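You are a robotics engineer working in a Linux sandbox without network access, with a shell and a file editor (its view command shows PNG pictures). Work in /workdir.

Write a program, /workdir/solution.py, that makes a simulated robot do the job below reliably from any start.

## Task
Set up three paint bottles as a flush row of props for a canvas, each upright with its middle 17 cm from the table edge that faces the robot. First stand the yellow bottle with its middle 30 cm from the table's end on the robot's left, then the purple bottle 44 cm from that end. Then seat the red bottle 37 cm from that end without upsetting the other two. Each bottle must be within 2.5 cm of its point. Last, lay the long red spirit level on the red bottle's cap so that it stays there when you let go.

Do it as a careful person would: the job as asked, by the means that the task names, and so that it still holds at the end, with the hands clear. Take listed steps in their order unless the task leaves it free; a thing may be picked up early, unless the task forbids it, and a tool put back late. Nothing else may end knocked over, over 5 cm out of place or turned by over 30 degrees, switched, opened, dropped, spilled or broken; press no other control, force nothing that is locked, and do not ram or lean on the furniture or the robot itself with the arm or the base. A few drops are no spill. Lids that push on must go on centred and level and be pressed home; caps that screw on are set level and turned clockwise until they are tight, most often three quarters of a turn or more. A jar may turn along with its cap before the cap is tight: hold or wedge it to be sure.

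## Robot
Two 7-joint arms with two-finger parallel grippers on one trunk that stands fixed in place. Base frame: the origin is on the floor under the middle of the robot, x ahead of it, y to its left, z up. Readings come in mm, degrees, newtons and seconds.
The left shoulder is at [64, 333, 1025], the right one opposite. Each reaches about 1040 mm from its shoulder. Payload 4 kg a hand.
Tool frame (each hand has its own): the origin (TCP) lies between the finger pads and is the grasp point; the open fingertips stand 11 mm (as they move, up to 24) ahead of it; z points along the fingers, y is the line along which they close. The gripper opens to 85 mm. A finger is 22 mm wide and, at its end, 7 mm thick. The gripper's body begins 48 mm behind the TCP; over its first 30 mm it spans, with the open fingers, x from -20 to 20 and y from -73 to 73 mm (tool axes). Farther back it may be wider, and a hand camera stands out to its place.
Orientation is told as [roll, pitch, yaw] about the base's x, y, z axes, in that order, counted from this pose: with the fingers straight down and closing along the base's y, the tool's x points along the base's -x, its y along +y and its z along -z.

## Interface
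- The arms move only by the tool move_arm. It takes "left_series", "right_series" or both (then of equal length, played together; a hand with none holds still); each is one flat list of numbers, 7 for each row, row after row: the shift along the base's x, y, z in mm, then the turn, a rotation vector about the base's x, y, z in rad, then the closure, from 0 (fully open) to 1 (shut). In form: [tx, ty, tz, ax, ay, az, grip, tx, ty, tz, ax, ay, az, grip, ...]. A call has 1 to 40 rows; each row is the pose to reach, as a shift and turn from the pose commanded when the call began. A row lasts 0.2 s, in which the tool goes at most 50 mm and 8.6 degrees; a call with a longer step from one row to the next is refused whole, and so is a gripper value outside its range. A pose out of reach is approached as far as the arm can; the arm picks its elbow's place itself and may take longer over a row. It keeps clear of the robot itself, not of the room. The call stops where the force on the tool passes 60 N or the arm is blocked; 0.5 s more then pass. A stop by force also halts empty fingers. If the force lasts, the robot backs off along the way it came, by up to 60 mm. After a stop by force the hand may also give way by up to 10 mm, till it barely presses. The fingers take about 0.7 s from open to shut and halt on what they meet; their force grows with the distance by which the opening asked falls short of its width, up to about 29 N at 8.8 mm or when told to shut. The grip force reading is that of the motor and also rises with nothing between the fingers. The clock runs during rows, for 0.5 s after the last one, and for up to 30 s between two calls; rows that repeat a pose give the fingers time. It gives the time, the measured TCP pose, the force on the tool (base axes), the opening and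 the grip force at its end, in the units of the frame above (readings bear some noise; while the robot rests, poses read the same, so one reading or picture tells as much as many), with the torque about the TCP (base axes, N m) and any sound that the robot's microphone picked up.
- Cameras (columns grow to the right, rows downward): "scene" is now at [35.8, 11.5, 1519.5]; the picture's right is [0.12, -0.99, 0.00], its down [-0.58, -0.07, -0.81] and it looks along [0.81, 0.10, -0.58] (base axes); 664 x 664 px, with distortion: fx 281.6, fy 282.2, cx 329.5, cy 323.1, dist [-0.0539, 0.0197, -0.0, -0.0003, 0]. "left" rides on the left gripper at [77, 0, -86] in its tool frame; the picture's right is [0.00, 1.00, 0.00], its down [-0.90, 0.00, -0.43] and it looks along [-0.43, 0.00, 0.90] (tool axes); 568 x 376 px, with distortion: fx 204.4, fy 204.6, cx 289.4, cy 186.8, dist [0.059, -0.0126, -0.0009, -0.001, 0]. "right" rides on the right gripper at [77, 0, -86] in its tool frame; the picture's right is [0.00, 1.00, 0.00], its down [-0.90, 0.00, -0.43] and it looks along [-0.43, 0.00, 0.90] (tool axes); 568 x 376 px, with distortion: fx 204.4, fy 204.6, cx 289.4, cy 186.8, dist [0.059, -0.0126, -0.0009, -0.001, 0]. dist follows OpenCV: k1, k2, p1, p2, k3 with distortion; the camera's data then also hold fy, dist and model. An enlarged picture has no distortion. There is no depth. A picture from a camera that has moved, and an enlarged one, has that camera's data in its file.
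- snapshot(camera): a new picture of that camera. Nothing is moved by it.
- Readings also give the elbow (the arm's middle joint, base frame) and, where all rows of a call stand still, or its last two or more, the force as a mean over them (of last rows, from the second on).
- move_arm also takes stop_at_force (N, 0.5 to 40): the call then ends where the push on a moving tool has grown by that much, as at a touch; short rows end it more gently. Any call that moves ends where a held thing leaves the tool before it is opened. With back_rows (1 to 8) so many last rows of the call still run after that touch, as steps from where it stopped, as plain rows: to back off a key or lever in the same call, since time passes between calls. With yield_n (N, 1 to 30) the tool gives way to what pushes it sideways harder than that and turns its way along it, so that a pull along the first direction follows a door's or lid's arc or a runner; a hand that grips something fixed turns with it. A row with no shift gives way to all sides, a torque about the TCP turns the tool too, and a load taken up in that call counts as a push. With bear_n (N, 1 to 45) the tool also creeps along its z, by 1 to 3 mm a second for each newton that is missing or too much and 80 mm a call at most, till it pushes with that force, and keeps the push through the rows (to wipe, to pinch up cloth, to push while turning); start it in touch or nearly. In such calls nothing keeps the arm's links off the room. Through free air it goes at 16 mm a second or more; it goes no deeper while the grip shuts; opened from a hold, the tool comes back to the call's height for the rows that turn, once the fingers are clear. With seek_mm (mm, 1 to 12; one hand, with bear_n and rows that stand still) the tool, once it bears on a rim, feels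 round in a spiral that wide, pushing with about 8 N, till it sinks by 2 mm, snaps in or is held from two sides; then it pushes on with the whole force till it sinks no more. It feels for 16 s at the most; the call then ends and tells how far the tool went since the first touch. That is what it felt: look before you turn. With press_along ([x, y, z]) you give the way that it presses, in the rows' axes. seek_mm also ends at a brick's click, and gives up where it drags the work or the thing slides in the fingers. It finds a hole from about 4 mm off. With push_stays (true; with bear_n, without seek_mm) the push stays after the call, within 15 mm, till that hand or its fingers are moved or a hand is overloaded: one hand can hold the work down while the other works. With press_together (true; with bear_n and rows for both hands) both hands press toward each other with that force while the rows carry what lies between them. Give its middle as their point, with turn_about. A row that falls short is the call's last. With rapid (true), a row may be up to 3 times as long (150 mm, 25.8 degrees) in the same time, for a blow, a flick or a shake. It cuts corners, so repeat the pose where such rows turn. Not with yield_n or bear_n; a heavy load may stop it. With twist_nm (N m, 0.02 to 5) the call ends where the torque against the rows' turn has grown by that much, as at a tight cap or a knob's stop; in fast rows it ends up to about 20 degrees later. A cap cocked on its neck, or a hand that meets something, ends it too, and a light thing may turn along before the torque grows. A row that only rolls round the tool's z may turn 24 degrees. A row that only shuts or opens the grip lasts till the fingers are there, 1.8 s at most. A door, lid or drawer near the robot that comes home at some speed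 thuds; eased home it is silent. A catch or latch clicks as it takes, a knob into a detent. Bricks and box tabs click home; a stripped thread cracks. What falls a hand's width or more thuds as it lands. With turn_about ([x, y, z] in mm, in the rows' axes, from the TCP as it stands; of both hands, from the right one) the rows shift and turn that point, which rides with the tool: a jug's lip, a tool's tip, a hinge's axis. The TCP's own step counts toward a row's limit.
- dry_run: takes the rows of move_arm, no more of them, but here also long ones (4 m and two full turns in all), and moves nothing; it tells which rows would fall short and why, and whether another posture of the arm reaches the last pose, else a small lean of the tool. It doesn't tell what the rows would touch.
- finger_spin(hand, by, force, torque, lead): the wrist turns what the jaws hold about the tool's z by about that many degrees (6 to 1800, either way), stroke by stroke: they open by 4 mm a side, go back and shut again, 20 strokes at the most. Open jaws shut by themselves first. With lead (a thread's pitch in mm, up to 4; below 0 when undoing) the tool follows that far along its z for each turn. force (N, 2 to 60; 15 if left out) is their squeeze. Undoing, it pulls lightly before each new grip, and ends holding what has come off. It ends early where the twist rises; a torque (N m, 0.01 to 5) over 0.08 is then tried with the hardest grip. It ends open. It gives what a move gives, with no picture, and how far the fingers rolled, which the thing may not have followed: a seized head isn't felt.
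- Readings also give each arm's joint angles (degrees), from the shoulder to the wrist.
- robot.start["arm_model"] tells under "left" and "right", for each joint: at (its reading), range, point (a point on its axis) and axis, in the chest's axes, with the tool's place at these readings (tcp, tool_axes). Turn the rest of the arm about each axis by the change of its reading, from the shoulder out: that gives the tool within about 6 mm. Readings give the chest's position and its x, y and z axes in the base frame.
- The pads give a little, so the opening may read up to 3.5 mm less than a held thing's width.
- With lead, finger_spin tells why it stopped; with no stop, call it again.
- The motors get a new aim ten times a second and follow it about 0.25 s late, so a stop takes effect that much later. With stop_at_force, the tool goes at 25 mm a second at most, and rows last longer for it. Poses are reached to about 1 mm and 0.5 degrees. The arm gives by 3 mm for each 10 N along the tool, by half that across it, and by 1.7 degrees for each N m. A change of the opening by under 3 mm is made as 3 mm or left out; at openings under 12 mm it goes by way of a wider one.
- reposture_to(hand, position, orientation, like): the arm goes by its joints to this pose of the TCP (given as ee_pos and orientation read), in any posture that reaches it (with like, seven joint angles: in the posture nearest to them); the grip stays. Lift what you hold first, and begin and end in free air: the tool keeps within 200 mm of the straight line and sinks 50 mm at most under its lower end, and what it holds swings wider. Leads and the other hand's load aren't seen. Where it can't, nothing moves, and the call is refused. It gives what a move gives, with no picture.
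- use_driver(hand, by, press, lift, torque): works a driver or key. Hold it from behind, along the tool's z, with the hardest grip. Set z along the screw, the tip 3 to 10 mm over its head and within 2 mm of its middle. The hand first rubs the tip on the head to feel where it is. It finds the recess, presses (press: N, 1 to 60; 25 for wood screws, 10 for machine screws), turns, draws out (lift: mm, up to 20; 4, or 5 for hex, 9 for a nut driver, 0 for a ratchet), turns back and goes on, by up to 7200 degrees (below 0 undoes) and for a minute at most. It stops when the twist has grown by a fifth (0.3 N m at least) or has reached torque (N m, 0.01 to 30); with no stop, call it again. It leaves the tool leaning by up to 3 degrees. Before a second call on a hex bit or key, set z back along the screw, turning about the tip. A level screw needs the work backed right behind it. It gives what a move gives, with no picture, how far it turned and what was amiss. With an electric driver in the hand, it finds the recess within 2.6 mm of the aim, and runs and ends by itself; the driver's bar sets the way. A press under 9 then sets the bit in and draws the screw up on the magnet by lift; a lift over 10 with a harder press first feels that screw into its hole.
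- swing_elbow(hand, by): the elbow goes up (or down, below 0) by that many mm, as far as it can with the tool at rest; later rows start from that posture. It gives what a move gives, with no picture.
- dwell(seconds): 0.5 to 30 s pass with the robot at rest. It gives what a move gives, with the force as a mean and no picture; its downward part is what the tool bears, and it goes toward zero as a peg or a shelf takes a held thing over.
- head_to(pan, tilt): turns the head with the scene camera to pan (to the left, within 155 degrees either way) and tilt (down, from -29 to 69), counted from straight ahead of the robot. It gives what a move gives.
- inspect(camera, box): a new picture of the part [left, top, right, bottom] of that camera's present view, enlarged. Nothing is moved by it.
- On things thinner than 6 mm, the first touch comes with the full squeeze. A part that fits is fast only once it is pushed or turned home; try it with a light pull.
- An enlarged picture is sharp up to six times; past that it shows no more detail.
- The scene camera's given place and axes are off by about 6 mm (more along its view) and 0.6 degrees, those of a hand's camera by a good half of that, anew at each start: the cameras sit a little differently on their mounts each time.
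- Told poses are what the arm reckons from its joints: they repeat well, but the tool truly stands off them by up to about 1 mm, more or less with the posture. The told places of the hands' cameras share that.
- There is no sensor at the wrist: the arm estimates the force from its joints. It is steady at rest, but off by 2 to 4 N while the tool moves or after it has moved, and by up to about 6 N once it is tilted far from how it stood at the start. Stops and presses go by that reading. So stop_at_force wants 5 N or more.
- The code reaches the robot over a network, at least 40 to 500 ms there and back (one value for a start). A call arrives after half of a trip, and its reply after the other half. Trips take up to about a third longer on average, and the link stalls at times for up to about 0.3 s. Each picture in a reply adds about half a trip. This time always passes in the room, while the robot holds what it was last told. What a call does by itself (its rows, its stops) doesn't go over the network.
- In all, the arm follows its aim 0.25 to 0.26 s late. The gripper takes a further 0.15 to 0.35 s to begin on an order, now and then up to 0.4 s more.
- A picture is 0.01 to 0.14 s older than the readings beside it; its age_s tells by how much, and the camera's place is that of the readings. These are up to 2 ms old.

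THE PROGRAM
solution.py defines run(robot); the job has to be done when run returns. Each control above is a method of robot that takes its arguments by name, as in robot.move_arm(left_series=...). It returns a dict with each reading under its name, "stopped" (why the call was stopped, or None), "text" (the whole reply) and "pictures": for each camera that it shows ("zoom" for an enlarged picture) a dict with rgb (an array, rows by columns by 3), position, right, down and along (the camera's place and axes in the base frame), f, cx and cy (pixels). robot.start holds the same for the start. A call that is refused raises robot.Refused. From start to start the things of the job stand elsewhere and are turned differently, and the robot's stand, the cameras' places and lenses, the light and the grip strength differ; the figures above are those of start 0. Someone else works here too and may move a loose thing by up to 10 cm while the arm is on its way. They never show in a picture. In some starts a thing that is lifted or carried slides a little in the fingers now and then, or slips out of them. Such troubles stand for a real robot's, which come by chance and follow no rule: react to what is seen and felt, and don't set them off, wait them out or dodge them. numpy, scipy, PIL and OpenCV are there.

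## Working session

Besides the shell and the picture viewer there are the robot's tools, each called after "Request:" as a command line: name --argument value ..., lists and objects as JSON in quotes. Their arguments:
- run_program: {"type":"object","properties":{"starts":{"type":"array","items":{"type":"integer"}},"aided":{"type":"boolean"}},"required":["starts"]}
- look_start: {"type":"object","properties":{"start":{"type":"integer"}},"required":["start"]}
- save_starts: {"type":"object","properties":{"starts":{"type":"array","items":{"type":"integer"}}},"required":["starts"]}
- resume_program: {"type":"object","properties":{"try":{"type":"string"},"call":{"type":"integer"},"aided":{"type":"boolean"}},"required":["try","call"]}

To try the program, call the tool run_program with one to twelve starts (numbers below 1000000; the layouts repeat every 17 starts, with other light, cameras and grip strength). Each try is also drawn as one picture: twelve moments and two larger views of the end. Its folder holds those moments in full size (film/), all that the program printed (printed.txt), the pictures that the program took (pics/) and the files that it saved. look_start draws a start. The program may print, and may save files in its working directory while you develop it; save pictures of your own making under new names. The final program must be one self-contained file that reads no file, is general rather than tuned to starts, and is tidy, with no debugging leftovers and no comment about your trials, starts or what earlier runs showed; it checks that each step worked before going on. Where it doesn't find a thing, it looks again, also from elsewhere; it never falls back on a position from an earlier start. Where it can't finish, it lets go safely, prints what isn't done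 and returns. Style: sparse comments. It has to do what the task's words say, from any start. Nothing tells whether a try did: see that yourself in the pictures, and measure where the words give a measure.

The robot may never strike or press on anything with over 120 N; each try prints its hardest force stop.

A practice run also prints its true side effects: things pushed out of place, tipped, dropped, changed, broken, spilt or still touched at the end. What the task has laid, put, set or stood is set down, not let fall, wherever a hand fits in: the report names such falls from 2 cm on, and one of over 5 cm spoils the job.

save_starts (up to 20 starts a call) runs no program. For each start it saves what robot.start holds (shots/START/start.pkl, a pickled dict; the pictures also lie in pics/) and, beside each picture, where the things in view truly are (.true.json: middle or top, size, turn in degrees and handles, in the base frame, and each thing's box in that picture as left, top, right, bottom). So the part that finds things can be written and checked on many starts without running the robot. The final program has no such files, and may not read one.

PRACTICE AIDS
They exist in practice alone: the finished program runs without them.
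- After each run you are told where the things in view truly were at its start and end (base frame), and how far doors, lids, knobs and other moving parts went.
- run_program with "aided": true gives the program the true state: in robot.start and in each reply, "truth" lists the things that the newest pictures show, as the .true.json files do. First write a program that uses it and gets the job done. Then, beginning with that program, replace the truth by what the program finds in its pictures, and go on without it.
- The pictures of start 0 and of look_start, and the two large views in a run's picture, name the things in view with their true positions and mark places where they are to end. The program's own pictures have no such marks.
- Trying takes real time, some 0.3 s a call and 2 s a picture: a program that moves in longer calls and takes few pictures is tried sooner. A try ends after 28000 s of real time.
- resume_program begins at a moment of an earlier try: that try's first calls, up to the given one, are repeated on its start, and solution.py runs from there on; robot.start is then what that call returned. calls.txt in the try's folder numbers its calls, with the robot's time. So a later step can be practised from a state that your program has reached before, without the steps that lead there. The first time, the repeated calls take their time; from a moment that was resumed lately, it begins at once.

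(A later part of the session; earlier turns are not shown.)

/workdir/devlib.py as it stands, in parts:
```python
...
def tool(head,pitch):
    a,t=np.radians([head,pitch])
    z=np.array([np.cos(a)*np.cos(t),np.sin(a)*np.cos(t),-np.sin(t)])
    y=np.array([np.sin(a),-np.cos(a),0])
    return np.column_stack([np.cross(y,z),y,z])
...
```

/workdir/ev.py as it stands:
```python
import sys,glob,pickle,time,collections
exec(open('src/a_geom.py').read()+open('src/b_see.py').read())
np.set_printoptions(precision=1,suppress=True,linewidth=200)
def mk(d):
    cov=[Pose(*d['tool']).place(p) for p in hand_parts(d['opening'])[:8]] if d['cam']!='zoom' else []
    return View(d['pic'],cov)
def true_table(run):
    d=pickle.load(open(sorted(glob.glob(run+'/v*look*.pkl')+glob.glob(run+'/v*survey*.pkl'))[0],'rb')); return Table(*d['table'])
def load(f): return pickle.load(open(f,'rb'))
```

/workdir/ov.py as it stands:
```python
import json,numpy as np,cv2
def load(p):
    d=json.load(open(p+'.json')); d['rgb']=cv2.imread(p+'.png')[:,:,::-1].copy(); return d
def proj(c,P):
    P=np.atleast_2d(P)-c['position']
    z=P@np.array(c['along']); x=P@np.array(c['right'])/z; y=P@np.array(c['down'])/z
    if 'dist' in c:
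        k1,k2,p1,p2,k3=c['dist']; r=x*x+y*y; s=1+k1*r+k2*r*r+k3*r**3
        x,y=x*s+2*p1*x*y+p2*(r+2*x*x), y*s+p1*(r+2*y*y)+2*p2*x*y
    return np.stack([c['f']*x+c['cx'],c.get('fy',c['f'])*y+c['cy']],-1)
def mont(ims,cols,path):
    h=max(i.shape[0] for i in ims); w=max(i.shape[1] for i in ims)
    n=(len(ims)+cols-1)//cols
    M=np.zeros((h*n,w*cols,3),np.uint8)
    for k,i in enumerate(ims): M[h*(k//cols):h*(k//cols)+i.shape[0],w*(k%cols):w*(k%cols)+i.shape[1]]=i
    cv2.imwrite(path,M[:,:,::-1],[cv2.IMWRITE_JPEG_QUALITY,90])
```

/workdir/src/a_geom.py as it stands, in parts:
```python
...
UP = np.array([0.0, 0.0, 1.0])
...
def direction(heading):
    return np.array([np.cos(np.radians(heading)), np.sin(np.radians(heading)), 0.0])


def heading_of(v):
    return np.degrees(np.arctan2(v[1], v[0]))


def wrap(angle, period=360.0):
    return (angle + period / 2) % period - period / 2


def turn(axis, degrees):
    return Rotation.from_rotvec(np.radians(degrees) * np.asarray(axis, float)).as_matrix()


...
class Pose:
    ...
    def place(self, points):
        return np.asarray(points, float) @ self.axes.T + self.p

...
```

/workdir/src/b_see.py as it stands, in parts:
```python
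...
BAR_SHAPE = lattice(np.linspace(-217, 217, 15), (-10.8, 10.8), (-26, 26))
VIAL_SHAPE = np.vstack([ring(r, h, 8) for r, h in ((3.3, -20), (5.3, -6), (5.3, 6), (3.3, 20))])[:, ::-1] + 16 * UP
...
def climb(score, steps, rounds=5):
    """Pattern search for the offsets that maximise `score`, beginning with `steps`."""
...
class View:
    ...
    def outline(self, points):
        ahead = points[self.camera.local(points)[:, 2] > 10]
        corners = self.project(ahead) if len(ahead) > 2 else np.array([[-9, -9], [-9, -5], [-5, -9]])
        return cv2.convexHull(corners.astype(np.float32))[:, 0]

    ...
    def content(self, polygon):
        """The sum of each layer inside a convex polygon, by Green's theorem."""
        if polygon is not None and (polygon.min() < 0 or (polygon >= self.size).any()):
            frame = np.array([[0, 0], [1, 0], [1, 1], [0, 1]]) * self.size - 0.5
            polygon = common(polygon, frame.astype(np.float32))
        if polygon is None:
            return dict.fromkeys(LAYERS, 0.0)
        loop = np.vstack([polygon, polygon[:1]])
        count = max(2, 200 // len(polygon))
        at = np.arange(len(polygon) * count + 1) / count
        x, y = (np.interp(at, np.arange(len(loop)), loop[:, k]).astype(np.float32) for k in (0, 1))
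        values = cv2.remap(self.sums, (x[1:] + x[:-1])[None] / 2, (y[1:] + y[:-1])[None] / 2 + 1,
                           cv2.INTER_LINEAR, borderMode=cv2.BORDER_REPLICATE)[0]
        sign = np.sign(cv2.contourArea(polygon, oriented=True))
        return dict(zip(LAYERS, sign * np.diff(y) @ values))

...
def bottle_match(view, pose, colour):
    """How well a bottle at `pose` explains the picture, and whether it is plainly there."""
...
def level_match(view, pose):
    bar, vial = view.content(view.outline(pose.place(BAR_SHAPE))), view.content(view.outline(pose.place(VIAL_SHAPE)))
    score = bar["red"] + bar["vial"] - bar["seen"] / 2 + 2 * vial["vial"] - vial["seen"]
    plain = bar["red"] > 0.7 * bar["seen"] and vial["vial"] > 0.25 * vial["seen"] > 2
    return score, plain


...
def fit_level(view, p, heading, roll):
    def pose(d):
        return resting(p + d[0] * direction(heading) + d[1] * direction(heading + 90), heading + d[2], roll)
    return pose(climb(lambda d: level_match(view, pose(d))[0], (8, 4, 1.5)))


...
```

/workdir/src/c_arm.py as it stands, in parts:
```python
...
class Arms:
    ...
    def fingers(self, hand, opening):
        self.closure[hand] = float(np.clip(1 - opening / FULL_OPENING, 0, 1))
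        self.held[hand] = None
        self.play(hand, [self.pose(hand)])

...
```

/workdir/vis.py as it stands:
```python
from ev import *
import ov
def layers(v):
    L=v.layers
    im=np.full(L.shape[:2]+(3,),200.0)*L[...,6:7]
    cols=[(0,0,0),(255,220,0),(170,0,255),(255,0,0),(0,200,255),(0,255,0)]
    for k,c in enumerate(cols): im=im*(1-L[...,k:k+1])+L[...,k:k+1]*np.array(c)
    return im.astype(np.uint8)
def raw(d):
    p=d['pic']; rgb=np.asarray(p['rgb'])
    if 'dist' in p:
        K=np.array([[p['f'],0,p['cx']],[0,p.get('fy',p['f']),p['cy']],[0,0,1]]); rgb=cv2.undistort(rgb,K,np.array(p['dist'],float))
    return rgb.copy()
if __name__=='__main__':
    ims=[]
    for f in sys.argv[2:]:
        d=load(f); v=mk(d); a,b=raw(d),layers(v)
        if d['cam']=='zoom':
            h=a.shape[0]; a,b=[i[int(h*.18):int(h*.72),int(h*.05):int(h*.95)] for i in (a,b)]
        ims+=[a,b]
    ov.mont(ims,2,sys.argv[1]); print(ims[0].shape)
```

View /workdir/v/a.jpg

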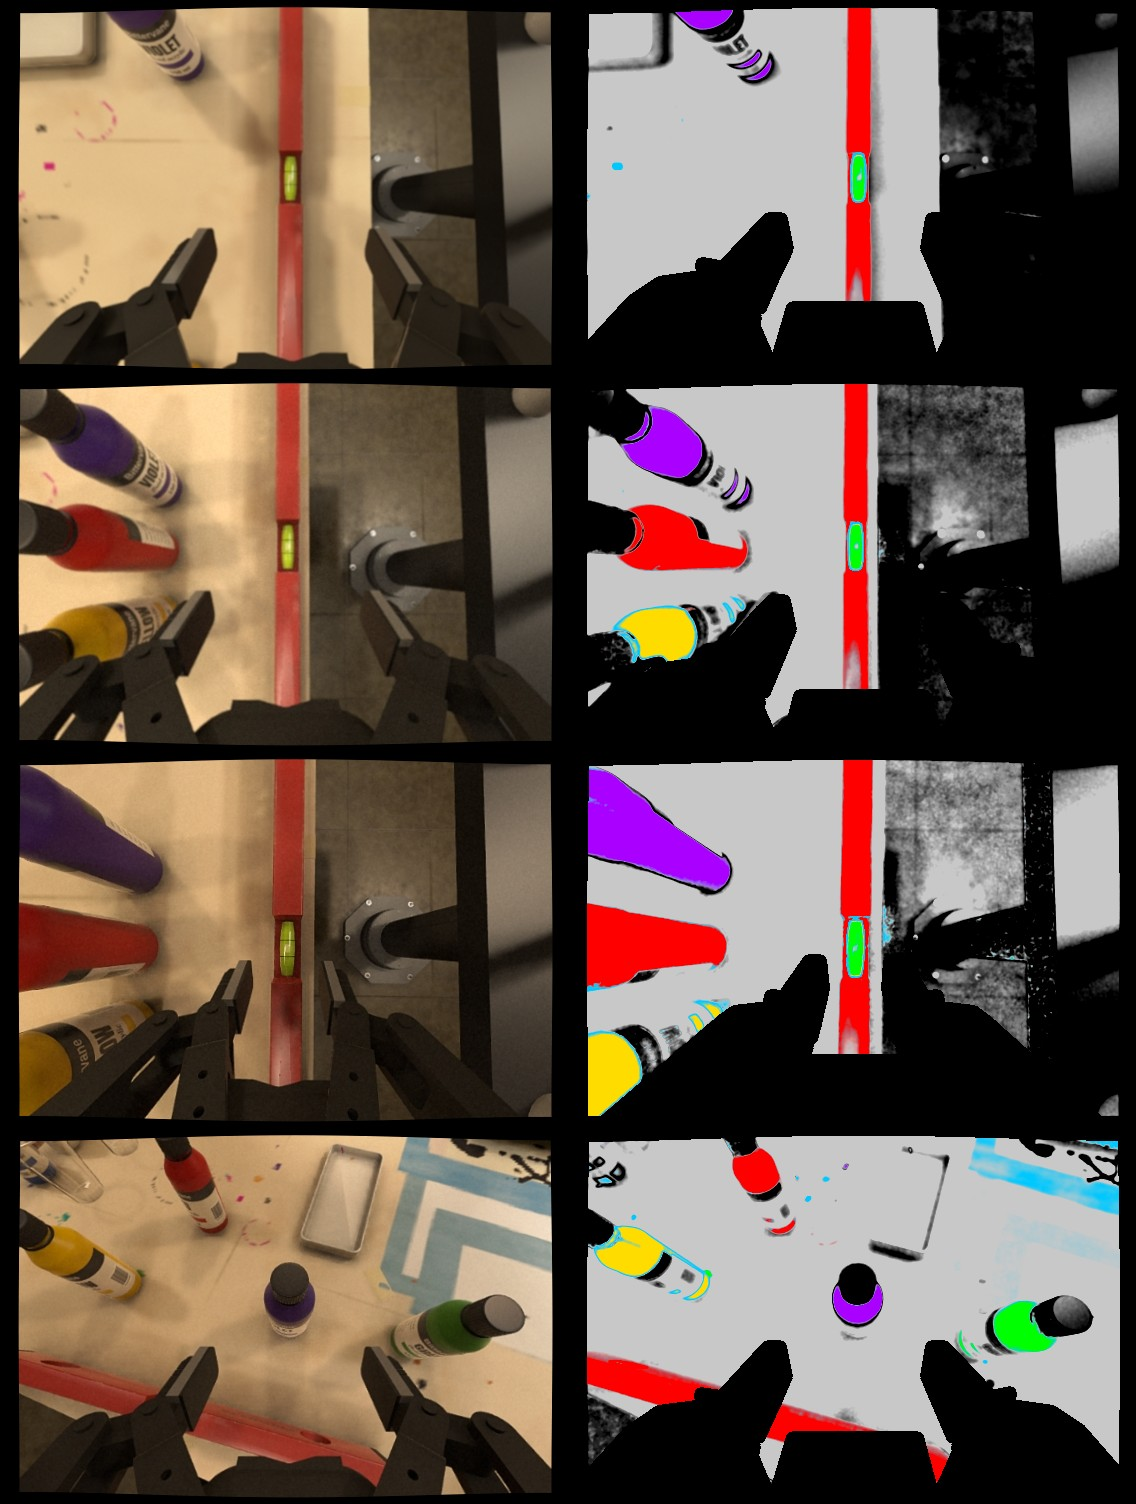

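```bash
cd /workdir && python - <<'EOF'
s=open('src/b_see.py').read()
s=s.replace('''        count = max(2, 200 // len(polygon))
        at = np.arange(len(polygon) * count + 1) / count
        x, y = (np.interp(at, np.arange(len(loop)), loop[:, k]).astype(np.float32) for k in (0, 1))
''','''        way = np.append(0, np.cumsum(np.linalg.norm(np.diff(loop, axis=0), axis=1)))
        at = np.union1d(way, np.arange(0, way[-1], 1.0))
        x, y = (np.interp(at, way, loop[:, k]).astype(np.float32) for k in (0, 1))
''')
open('src/b_see.py','w').write(s)
EOF
cat > ev_lv.py <<'EOF'
from ev import *
for f in sorted(glob.glob(sys.argv[1])):
    d=load(f); v=mk(d); s=''
    for t in d['truth']:
        if t['name']=='spirit level':
            c=np.array(t['centre']); t0=time.time()
            pose=fit_level(v,c-26*UP+[6,9,0],t['yaw']+2,0)
            bar, vial = v.content(v.outline(pose.place(BAR_SHAPE))), v.content(v.outline(pose.place(VIAL_SHAPE)))
            e=pose.p-c
            s+=f" along {e@direction(t['yaw']):5.1f} side {e@direction(t['yaw']+90):5.1f} ang {wrap(heading_of(pose.axes[:,0])-t['yaw'],180):4.1f} red {bar['red']/max(bar['seen'],1):.2f} n {bar['seen']:.0f} vial {vial['vial']/max(vial['seen'],1):.2f} n {vial['seen']:.0f} score {level_match(v,pose)[0]:.0f} {time.time()-t0:.1f}"
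    print(f[5:],s)
EOF
python ev_lv.py 'runs/00[456]*/v*pre_level*';python ev_lv.py 'runs/00[456]*/v0[23]*scene*'
```

```text
004_start0/v019_pre_level.pkl  along  -3.2 side  -2.2 ang  0.7 red 0.84 n 6946 vial 0.84 n 400 score 2983 0.0
004_start0/v020_pre_level.pkl  along  -3.3 side  -1.7 ang  0.7 red 0.78 n 8887 vial 0.84 n 640 score 3539 0.0
005_start1/v019_pre_level.pkl  along   1.5 side   2.1 ang -0.6 red 0.85 n 6986 vial 0.83 n 397 score 3045 0.0
005_start1/v020_pre_level.pkl  along   1.5 side   2.1 ang -0.5 red 0.82 n 8923 vial 0.82 n 644 score 3825 0.0
005_start13/v004_pre_level.pkl  along  -2.7 side  -1.5 ang -0.2 red 0.83 n 6906 vial 0.84 n 402 score 2928 0.0
005_start13/v005_pre_level.pkl  along  -3.2 side  -1.6 ang -0.3 red 0.82 n 8755 vial 0.89 n 646 score 3985 0.0
005_start15/v019_pre_level.pkl  along  -1.6 side   3.8 ang  0.6 red 0.86 n 6927 vial 0.85 n 398 score 3119 0.0
005_start15/v020_pre_level.pkl  along  -2.1 side   3.7 ang  0.6 red 0.84 n 8883 vial 0.86 n 646 score 4101 0.0
005_start16/v004_pre_level.pkl  along   0.8 side  -2.7 ang -0.1 red 0.81 n 6973 vial 0.82 n 400 score 2768 0.1
005_start16/v005_pre_level.pkl  along   2.8 side  -2.8 ang -0.1 red 0.79 n 8909 vial 0.83 n 645 score 3599 0.0
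005_start16/v023_pre_level.pkl  along   1.3 side  -2.6 ang  0.2 red 0.82 n 6951 vial 0.85 n 400 score 2856 0.0
005_start16/v024_pre_level.pkl  along   2.8 side  -2.6 ang  0.2 red 0.80 n 8776 vial 0.85 n 639 score 3626 0.0
005_start2/v019_pre_level.pkl  along   8.1 side   2.6 ang  0.0 red 0.81 n 7183 vial 0.91 n 399 score 2938 0.0
005_start2/v020_pre_level.pkl  along   7.6 side   2.6 ang  0.0 red 0.79 n 9174 vial 0.87 n 645 score 3734 0.0
005_start4/v004_pre_level.pkl  along   0.8 side   0.3 ang  0.2 red 0.81 n 6819 vial 0.89 n 398 score 2825 0.0
005_start4/v005_pre_level.pkl  along   0.3 side   0.3 ang  0.2 red 0.79 n 8626 vial 0.91 n 625 score 3673 0.0
005_start4/v023_pre_level.pkl  along   1.8 side  -1.1 ang  0.2 red 0.79 n 6910 vial 0.82 n 402 score 2613 0.0
005_start4/v024_pre_level.pkl  along   1.8 side  -1.4 ang  0.2 red 0.78 n 8739 vial 0.90 n 637 score 3619 0.0
005_start5/v019_pre_level.pkl  along   1.7 side   0.4 ang -0.3 red 0.82 n 6939 vial 0.89 n 404 score 2948 0.0
005_start5/v020_pre_level.pkl  along   2.2 side   0.9 ang -0.4 red 0.81 n 8833 vial 0.90 n 642 score 3847 0.0
005_start7/v019_pre_level.pkl  along   2.8 side  -5.0 ang  0.3 red 0.81 n 6862 vial 0.91 n 406 score 2879 0.0
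005_start7/v020_pre_level.pkl  along   1.8 side  -4.8 ang  0.1 red 0.78 n 8760 vial 0.85 n 647 score 3496 0.0
005_start9/v019_pre_level.pkl  along   0.9 side  -0.6 ang  0.4 red 0.76 n 6974 vial 0.88 n 401 score 2481 0.0
005_start9/v020_pre_level.pkl  along   0.9 side  -0.9 ang  0.3 red 0.73 n 8937 vial 0.88 n 645 score 3120 0.0
006_start14/v019_pre_level.pkl  along  -0.1 side   1.7 ang -0.2 red 0.77 n 6963 vial 0.90 n 402 score 2603 0.0
006_start14/v020_pre_level.pkl  along  -1.0 side   1.2 ang -0.3 red 0.74 n 8880 vial 0.91 n 652 score 3394 0.0
006_start6/v019_pre_level.pkl  along  -3.7 side  -2.1 ang -0.1 red 0.81 n 6848 vial 0.90 n 401 score 2846 0.0
006_start6/v020_pre_level.pkl  along  -2.7 side  -2.1 ang -0.2 red 0.77 n 8793 vial 0.87 n 643 score 3471 0.0
006_start8/v019_pre_level.pkl  along  -1.6 side   3.7 ang  0.6 red 0.82 n 6901 vial 0.86 n 403 score 2900 0.0
006_start8/v020_pre_level.pkl  along  -2.1 side   3.4 ang  0.6 red 0.80 n 8723 vial 0.87 n 644 score 3745 0.0
004_start0/v026_scene.pkl  along -29.5 side   5.7 ang -0.5 red 0.63 n 3191 vial 0.51 n 91 score 466 0.0
005_start1/v026_scene.pkl  along  47.2 side   3.7 ang  0.5 red 0.69 n 3010 vial 0.00 n 88 score 538 0.0
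005_start13/v022_scene.pkl  along  -7.5 side   5.6 ang -0.6 red 0.89 n 10198 vial 0.87 n 174 score 4299 0.0
005_start15/v026_scene.pkl  along -19.7 side  -2.5 ang  0.4 red 0.69 n 4329 vial 0.51 n 124 score 889 0.1
005_start16/v027_scene.pkl  along -13.8 side  -0.7 ang  0.6 red 0.88 n 10295 vial 0.81 n 176 score 4198 0.0
005_start2/v023_scene.pkl  along  -1.9 side   2.2 ang -0.2 red 0.88 n 9909 vial 0.82 n 167 score 4075 0.0
005_start4/v030_scene.pkl  along  42.9 side  -0.7 ang  0.5 red 0.73 n 2656 vial 0.00 n 89 score 577 0.0
005_start5/v026_scene.pkl  along  22.7 side   4.6 ang  1.2 red 0.66 n 3604 vial 0.53 n 106 score 655 0.0
005_start7/v026_scene.pkl  along -26.3 side   0.5 ang  0.0 red 0.67 n 3705 vial 0.48 n 106 score 685 0.1
005_start9/v026_scene.pkl  along -20.3 side  -1.7 ang  0.9 red 0.69 n 2817 vial 0.47 n 94 score 591 0.0
006_start14/v023_scene.pkl  along   2.1 side  -2.4 ang -0.2 red 0.88 n 10572 vial 0.80 n 184 score 4403 0.0
006_start6/v023_scene.pkl  along  64.9 side  14.5 ang  0.3 red 0.96 n 4949 vial 0.00 n 198 score 2132 0.0
006_start8/v026_scene.pkl  along  44.3 side   1.1 ang -0.2 red 0.72 n 2632 vial -0.00 n 88 score 557 0.0
```

```bash
cd /workdir && cat >> src/b_see.py <<'EOF'


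def fit_held(match, tool, pose):
    """The pose of a held thing that was gripped at `pose` and may have slid or swung between the fingers."""
    side = tool.axes[:, 1]

    def slid(d):
        swing = turn(side, d[3])
        shift = -d[0] * UP + d[1] * np.cross(UP, side) + d[2] * side
        return Pose(tool.p + swing @ (pose.p + shift - tool.p), swing @ pose.axes)

    starts = [np.array([drop, 0, 0, swing]) for drop in (0, 25) for swing in (0, -12, 12)]
    fits = [start + climb(lambda d: match(slid(start + d))[0], (6, 4, 2, 4), 4) for start in starts]
    best = slid(max(fits, key=lambda d: match(slid(d))[0]))
    return best if match(best)[1] else None
EOF
cat > ev_held.py <<'EOF'
from ev import *
from multiprocessing import Pool
NAMES={'yellow':'yellow paint bottle','purple':'violet paint bottle','red':'red paint bottle','level':'spirit level'}
def one(f):
    d=load(f); v=mk(d); n=d['tag'][5:]; tool=Pose(*d['tool']); fw=np.cross(UP,tool.axes[:,1])
    t=[t for t in d['truth'] if t['name']==NAMES[n]]
    if not t: return f+' no truth'
    t=t[0]; c=np.array(t['centre']); t0=time.time()
    if n=='level':
        pose=Pose(tool.p-11*UP+((c-tool.p)@fw)*fw,turn(UP,heading_of(fw))); m=lambda p:level_match(v,p); mid=np.zeros(3)
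    else:
        H=72 if '006_' in f else 84
        pose=Pose(tool.p-H*UP+4*fw); m=lambda p:bottle_match(v,p,n); mid=61*UP
    r=fit_held(m,tool,pose)
    if r is None: return f'{f[5:]:36s} NONE true up {(c-tool.p)[2]:.0f} tilt {t["tilt"]}'
    e=r.place(mid)-c
    return f'{f[5:]:36s} true up {(c-tool.p)[2]:4.0f} tilt {t["tilt"]:3.0f} | err up {e[2]:5.1f} fwd {e@fw:5.1f} side {e@tool.axes[:,1]:5.1f} tilt {np.degrees(np.arcsin(r.axes[:,2]@fw)):5.1f} {time.time()-t0:.1f}'
if __name__=='__main__':
    with Pool(2) as p:
        for r in p.imap(one,sorted(glob.glob(sys.argv[1]))): print(r)
EOF
OMP_NUM_THREADS=1 python ev_held.py 'runs/00[456]*/v*held*' > v/held.txt; grep -v level v/held.txt | awk 'NR<=60'; grep level v/held.txt | head -50
```

```text
004_start0/v006_held_yellow.pkl      NONE true up -22 tilt 0
004_start0/v007_held_yellow.pkl      true up  -23 tilt   0 | err up  -1.2 fwd   5.6 side  -0.8 tilt  -1.5 0.6
004_start0/v011_held_purple.pkl      NONE true up -22 tilt 0
004_start0/v012_held_purple.pkl      NONE true up -23 tilt 0
004_start0/v016_held_red.pkl         true up  -22 tilt   0 | err up  -2.9 fwd  -3.9 side  -3.5 tilt   0.0 0.5
004_start0/v017_held_red.pkl         true up  -21 tilt   0 | err up  -2.6 fwd  -5.4 side  -3.6 tilt   1.0 0.5
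005_start1/v006_held_yellow.pkl      NONE true up -22 tilt 0
005_start1/v007_held_yellow.pkl      NONE true up -23 tilt 0
005_start1/v011_held_purple.pkl      NONE true up -22 tilt 0
005_start1/v012_held_purple.pkl      NONE true up -23 tilt 0
005_start1/v016_held_red.pkl         true up  -22 tilt   0 | err up   4.4 fwd   0.6 side  -3.2 tilt  -1.0 0.5
005_start1/v017_held_red.pkl         true up  -24 tilt   0 | err up   5.0 fwd  -0.8 side  -3.2 tilt   0.5 0.6
005_start13/v010_held_yellow.pkl     NONE true up -23 tilt 0
005_start13/v011_held_yellow.pkl     NONE true up -24 tilt 1
005_start13/v015_held_purple.pkl     NONE true up -23 tilt 0
005_start13/v016_held_purple.pkl     true up  -24 tilt   0 | err up   1.4 fwd   5.4 side   2.2 tilt  -2.0 0.5
005_start13/v020_held_red.pkl        true up  -23 tilt   0 | err up   1.8 fwd   3.3 side   2.4 tilt  -1.5 0.5
005_start15/v006_held_yellow.pkl     NONE true up -22 tilt 0
005_start15/v007_held_yellow.pkl     NONE true up -22 tilt 0
005_start15/v011_held_purple.pkl     NONE true up -22 tilt 0
005_start15/v012_held_purple.pkl     NONE true up -23 tilt 0
005_start15/v016_held_red.pkl        true up  -22 tilt   0 | err up   0.3 fwd   1.1 side   4.4 tilt  -0.5 0.6
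005_start15/v017_held_red.pkl        true up  -23 tilt   0 | err up   0.0 fwd  -0.4 side   3.5 tilt   1.0 0.6
005_start16/v010_held_yellow.pkl     NONE true up -22 tilt 0
005_start16/v011_held_yellow.pkl     NONE true up -23 tilt 0
005_start16/v015_held_purple.pkl     NONE true up -21 tilt 0
005_start16/v016_held_purple.pkl     NONE true up -22 tilt 1
005_start16/v020_held_red.pkl        true up  -23 tilt   0 | err up  -2.7 fwd  -3.1 side   0.8 tilt  -2.0 0.5
005_start16/v021_held_red.pkl        true up  -24 tilt   1 | err up  -1.0 fwd  -5.4 side   2.3 tilt  -0.5 0.6
005_start2/v006_held_yellow.pkl      NONE true up -22 tilt 0
005_start2/v007_held_yellow.pkl      NONE true up -23 tilt 0
005_start2/v011_held_purple.pkl      NONE true up -22 tilt 0
005_start2/v012_held_purple.pkl      NONE true up -22 tilt 1
005_start2/v016_held_red.pkl         true up  -23 tilt   0 | err up   1.8 fwd  -2.1 side  -3.6 tilt  -1.0 0.6
005_start2/v017_held_red.pkl         true up  -24 tilt   0 | err up   1.9 fwd  -3.0 side  -3.8 tilt   0.5 0.6
005_start4/v010_held_yellow.pkl      NONE true up -22 tilt 0
005_start4/v011_held_yellow.pkl      NONE true up -22 tilt 0
005_start4/v015_held_purple.pkl      NONE true up -23 tilt 0
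005_start4/v016_held_purple.pkl      NONE true up -24 tilt 0
005_start4/v020_held_red.pkl         true up  -22 tilt   0 | err up   1.8 fwd   3.6 side  -1.8 tilt  -2.0 0.6
005_start4/v021_held_red.pkl         true up  -23 tilt   0 | err up   2.1 fwd   2.7 side  -1.1 tilt  -1.5 0.6
005_start5/v006_held_yellow.pkl      NONE true up -22 tilt 0
005_start5/v007_held_yellow.pkl      NONE true up -23 tilt 0
005_start5/v011_held_purple.pkl      NONE true up -23 tilt 0
005_start5/v012_held_purple.pkl      NONE true up -24 tilt 1
005_start5/v016_held_red.pkl         true up  -23 tilt   0 | err up   0.0 fwd   3.1 side  -2.4 tilt  -3.0 0.5
005_start5/v017_held_red.pkl         true up  -23 tilt   1 | err up   0.7 fwd   0.2 side  -3.0 tilt  -1.0 0.5
005_start6/v006_held_yellow.pkl      NONE true up -23 tilt 0
005_start6/v007_held_yellow.pkl      true up  -43 tilt  15 | err up  -2.1 fwd  -3.2 side  15.1 tilt  -2.5 0.7
005_start6/v011_held_purple.pkl      NONE true up -22 tilt 0
005_start7/v006_held_yellow.pkl      NONE true up -22 tilt 0
005_start7/v007_held_yellow.pkl      NONE true up -24 tilt 0
005_start7/v011_held_purple.pkl      NONE true up -22 tilt 0
005_start7/v012_held_purple.pkl      NONE true up -22 tilt 0
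005_start7/v016_held_red.pkl         true up  -22 tilt   0 | err up  -8.8 fwd   3.6 side   3.5 tilt  -2.5 0.5
005_start7/v017_held_red.pkl         true up  -23 tilt   0 | err up  -7.7 fwd   0.8 side   3.6 tilt  -1.0 0.5
005_start9/v006_held_yellow.pkl      NONE true up -22 tilt 0
005_start9/v007_held_yellow.pkl      NONE true up -22 tilt 0
005_start9/v011_held_purple.pkl      NONE true up -22 tilt 0
005_start9/v012_held_purple.pkl      NONE true up -23 tilt 1
004_start0/v021_held_level.pkl       true up  -11 tilt   0 | err up  -2.4 fwd   3.1 side  -2.6 tilt  -0.5 0.3
004_start0/v022_held_level.pkl       true up  -11 tilt   0 | err up  -4.8 fwd   3.1 side  -1.4 tilt  -0.5 0.3
004_start0/v023_held_level.pkl       true up  -11 tilt   0 | err up  -4.6 fwd   3.6 side  -0.4 tilt  -0.5 0.3
004_start0/v024_held_level.pkl       true up  -11 tilt   0 | err up  -3.5 fwd   3.6 side  -0.4 tilt  -0.5 0.4
005_start1/v021_held_level.pkl       true up  -11 tilt   0 | err up  -6.3 fwd   1.5 side  -1.6 tilt  -1.5 0.3
005_start1/v022_held_level.pkl       true up  -11 tilt   1 | err up  -7.9 fwd  -0.7 side  -1.1 tilt  -1.0 0.4
005_start1/v023_held_level.pkl       true up  -11 tilt   0 | err up  -7.7 fwd  -1.0 side  -1.3 tilt   0.0 0.4
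005_start1/v024_held_level.pkl       true up  -12 tilt   0 | err up  -7.2 fwd  -0.8 side  -1.2 tilt  -0.5 0.4
005_start13/v006_held_level.pkl      true up  -12 tilt   0 | err up   2.4 fwd  -3.3 side   1.6 tilt  -1.5 0.3
005_start15/v021_held_level.pkl      true up  -12 tilt   0 | err up  -3.6 fwd   1.7 side   3.0 tilt  -2.5 0.4
005_start15/v022_held_level.pkl      true up  -12 tilt   0 | err up  -2.4 fwd   0.6 side   3.0 tilt  -0.5 0.4
005_start15/v023_held_level.pkl      true up  -12 tilt   1 | err up  -3.3 fwd   0.1 side   2.9 tilt  -0.5 0.4
005_start15/v024_held_level.pkl      true up  -12 tilt   0 | err up  -1.7 fwd   1.0 side   3.4 tilt   0.0 0.4
005_start16/v006_held_level.pkl      true up  -11 tilt   0 | err up  -8.1 fwd   1.7 side   2.9 tilt  -2.0 0.4
005_start16/v025_held_level.pkl      true up  -11 tilt   0 | err up  -7.3 fwd   1.8 side   3.0 tilt  -1.0 0.3
005_start2/v021_held_level.pkl       true up  -11 tilt   0 | err up   2.6 fwd   7.0 side  -2.4 tilt   0.0 0.3
005_start4/v006_held_level.pkl       NONE true up -11 tilt 0
005_start4/v025_held_level.pkl       true up  -11 tilt   0 | err up  -0.0 fwd   2.0 side   1.2 tilt   0.0 0.3
005_start4/v026_held_level.pkl       true up  -11 tilt   0 | err up  -2.2 fwd  -0.5 side   0.1 tilt   0.0 0.3
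005_start4/v027_held_level.pkl       true up  -12 tilt   0 | err up  -2.3 fwd  -0.4 side  -0.4 tilt  -0.5 0.4
005_start4/v028_held_level.pkl       true up  -11 tilt   0 | err up  -1.4 fwd   0.4 side  -0.1 tilt   0.5 0.3
005_start5/v021_held_level.pkl       true up  -11 tilt   0 | err up   0.4 fwd   2.2 side  -0.7 tilt  -1.0 0.3
005_start5/v022_held_level.pkl       true up  -11 tilt   0 | err up  -1.5 fwd  -0.0 side  -3.0 tilt   0.0 0.3
005_start5/v023_held_level.pkl       true up  -11 tilt   0 | err up  -2.2 fwd  -0.5 side  -2.6 tilt   0.0 0.3
005_start5/v024_held_level.pkl       true up  -12 tilt   0 | err up  -0.5 fwd  -0.1 side  -2.7 tilt   0.5 0.4
005_start7/v021_held_level.pkl       true up  -12 tilt   0 | err up  -1.8 fwd  -2.8 side  -4.4 tilt  -1.0 0.3
005_start7/v022_held_level.pkl       true up  -11 tilt   1 | err up  -2.7 fwd  -1.4 side  -4.7 tilt  -0.5 0.3
005_start7/v023_held_level.pkl       true up  -11 tilt   1 | err up  -3.7 fwd  -2.7 side  -5.2 tilt  -1.0 0.3
005_start7/v024_held_level.pkl       true up  -10 tilt   1 | err up  -3.6 fwd  -2.4 side  -5.6 tilt  -0.5 0.4
005_start9/v021_held_level.pkl       true up  -11 tilt   0 | err up  -5.3 fwd  -1.6 side  -0.9 tilt  -1.5 0.4
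005_start9/v022_held_level.pkl       true up  -11 tilt   1 | err up  -7.1 fwd  -1.8 side  -2.6 tilt  -0.5 0.3
005_start9/v023_held_level.pkl       true up  -11 tilt   0 | err up  -6.7 fwd  -1.8 side  -2.1 tilt  -0.5 0.3
005_start9/v024_held_level.pkl       true up  -12 tilt   0 | err up  -6.6 fwd  -1.8 side  -2.3 tilt  -0.5 0.3
006_start14/v021_held_level.pkl      true up  -12 tilt   0 | err up   5.2 fwd  -0.9 side  -0.9 tilt  -0.5 0.3
006_start6/v021_held_level.pkl       true up  -11 tilt   0 | err up  -1.6 fwd  -3.5 side   2.4 tilt  -2.5 0.3
006_start8/v021_held_level.pkl       true up  -11 tilt   0 | err up  -0.7 fwd  -2.7 side  -3.3 tilt  -1.5 0.4
006_start8/v022_held_level.pkl       true up  -11 tilt   0 | err up  -2.9 fwd  -1.9 side  -5.1 tilt  -2.5 0.4
006_start8/v023_held_level.pkl       true up  -10 tilt   0 | err up  -2.4 fwd  -1.3 side  -5.3 tilt  -3.0 0.3
006_start8/v024_held_level.pkl       true up  -12 tilt   0 | err up  -1.2 fwd  -1.4 side  -5.2 tilt  -2.5 0.4
```

```bash
cd /workdir && grep 006_ v/held.txt | grep -v level; python vis.py v/a.jpg runs/005_start1/v007_held_yellow.pkl runs/006_start8/v012_held_purple.pkl runs/005_start6/v007_held_yellow.pkl runs/005_start4/v006_held_level.pkl
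```

```text
004_start0/v006_held_yellow.pkl      NONE true up -22 tilt 0
005_start1/v006_held_yellow.pkl      NONE true up -22 tilt 0
005_start15/v006_held_yellow.pkl     NONE true up -22 tilt 0
005_start2/v006_held_yellow.pkl      NONE true up -22 tilt 0
005_start5/v006_held_yellow.pkl      NONE true up -22 tilt 0
005_start6/v006_held_yellow.pkl      NONE true up -23 tilt 0
005_start7/v006_held_yellow.pkl      NONE true up -22 tilt 0
005_start9/v006_held_yellow.pkl      NONE true up -22 tilt 0
006_start14/v006_held_yellow.pkl     NONE true up -10 tilt 0
006_start14/v007_held_yellow.pkl     NONE true up -45 tilt 2
006_start14/v011_held_purple.pkl     NONE true up -10 tilt 0
006_start14/v012_held_purple.pkl     NONE true up -10 tilt 0
006_start14/v016_held_red.pkl        true up  -10 tilt   0 | err up   4.3 fwd  -3.9 side  -1.9 tilt   0.5 0.5
006_start14/v017_held_red.pkl        true up  -10 tilt   0 | err up   4.5 fwd  -4.6 side  -2.1 tilt   0.0 0.6
006_start6/v006_held_yellow.pkl      NONE true up -11 tilt 0
006_start6/v007_held_yellow.pkl      NONE true up -11 tilt 0
006_start6/v011_held_purple.pkl      NONE true up -10 tilt 0
006_start6/v012_held_purple.pkl      NONE true up -11 tilt 0
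006_start6/v016_held_red.pkl         true up  -11 tilt   0 | err up  -0.2 fwd  -3.0 side  -0.4 tilt  -2.0 0.6
006_start6/v017_held_red.pkl         true up  -12 tilt   0 | err up   0.7 fwd  -3.3 side  -0.1 tilt  -1.0 0.5
006_start8/v006_held_yellow.pkl      NONE true up -10 tilt 0
006_start8/v007_held_yellow.pkl      NONE true up -11 tilt 0
006_start8/v011_held_purple.pkl      NONE true up -11 tilt 0
006_start8/v012_held_purple.pkl      true up  -12 tilt   0 | err up  -7.9 fwd   5.4 side   1.5 tilt  -2.5 0.5
006_start8/v016_held_red.pkl         true up  -10 tilt   0 | err up  -8.6 fwd   5.6 side   1.0 tilt  -1.0 0.6
006_start8/v017_held_red.pkl         true up  -10 tilt   0 | err up  -8.0 fwd   5.8 side   2.1 tilt  -0.5 0.6
(376, 568, 3)
```

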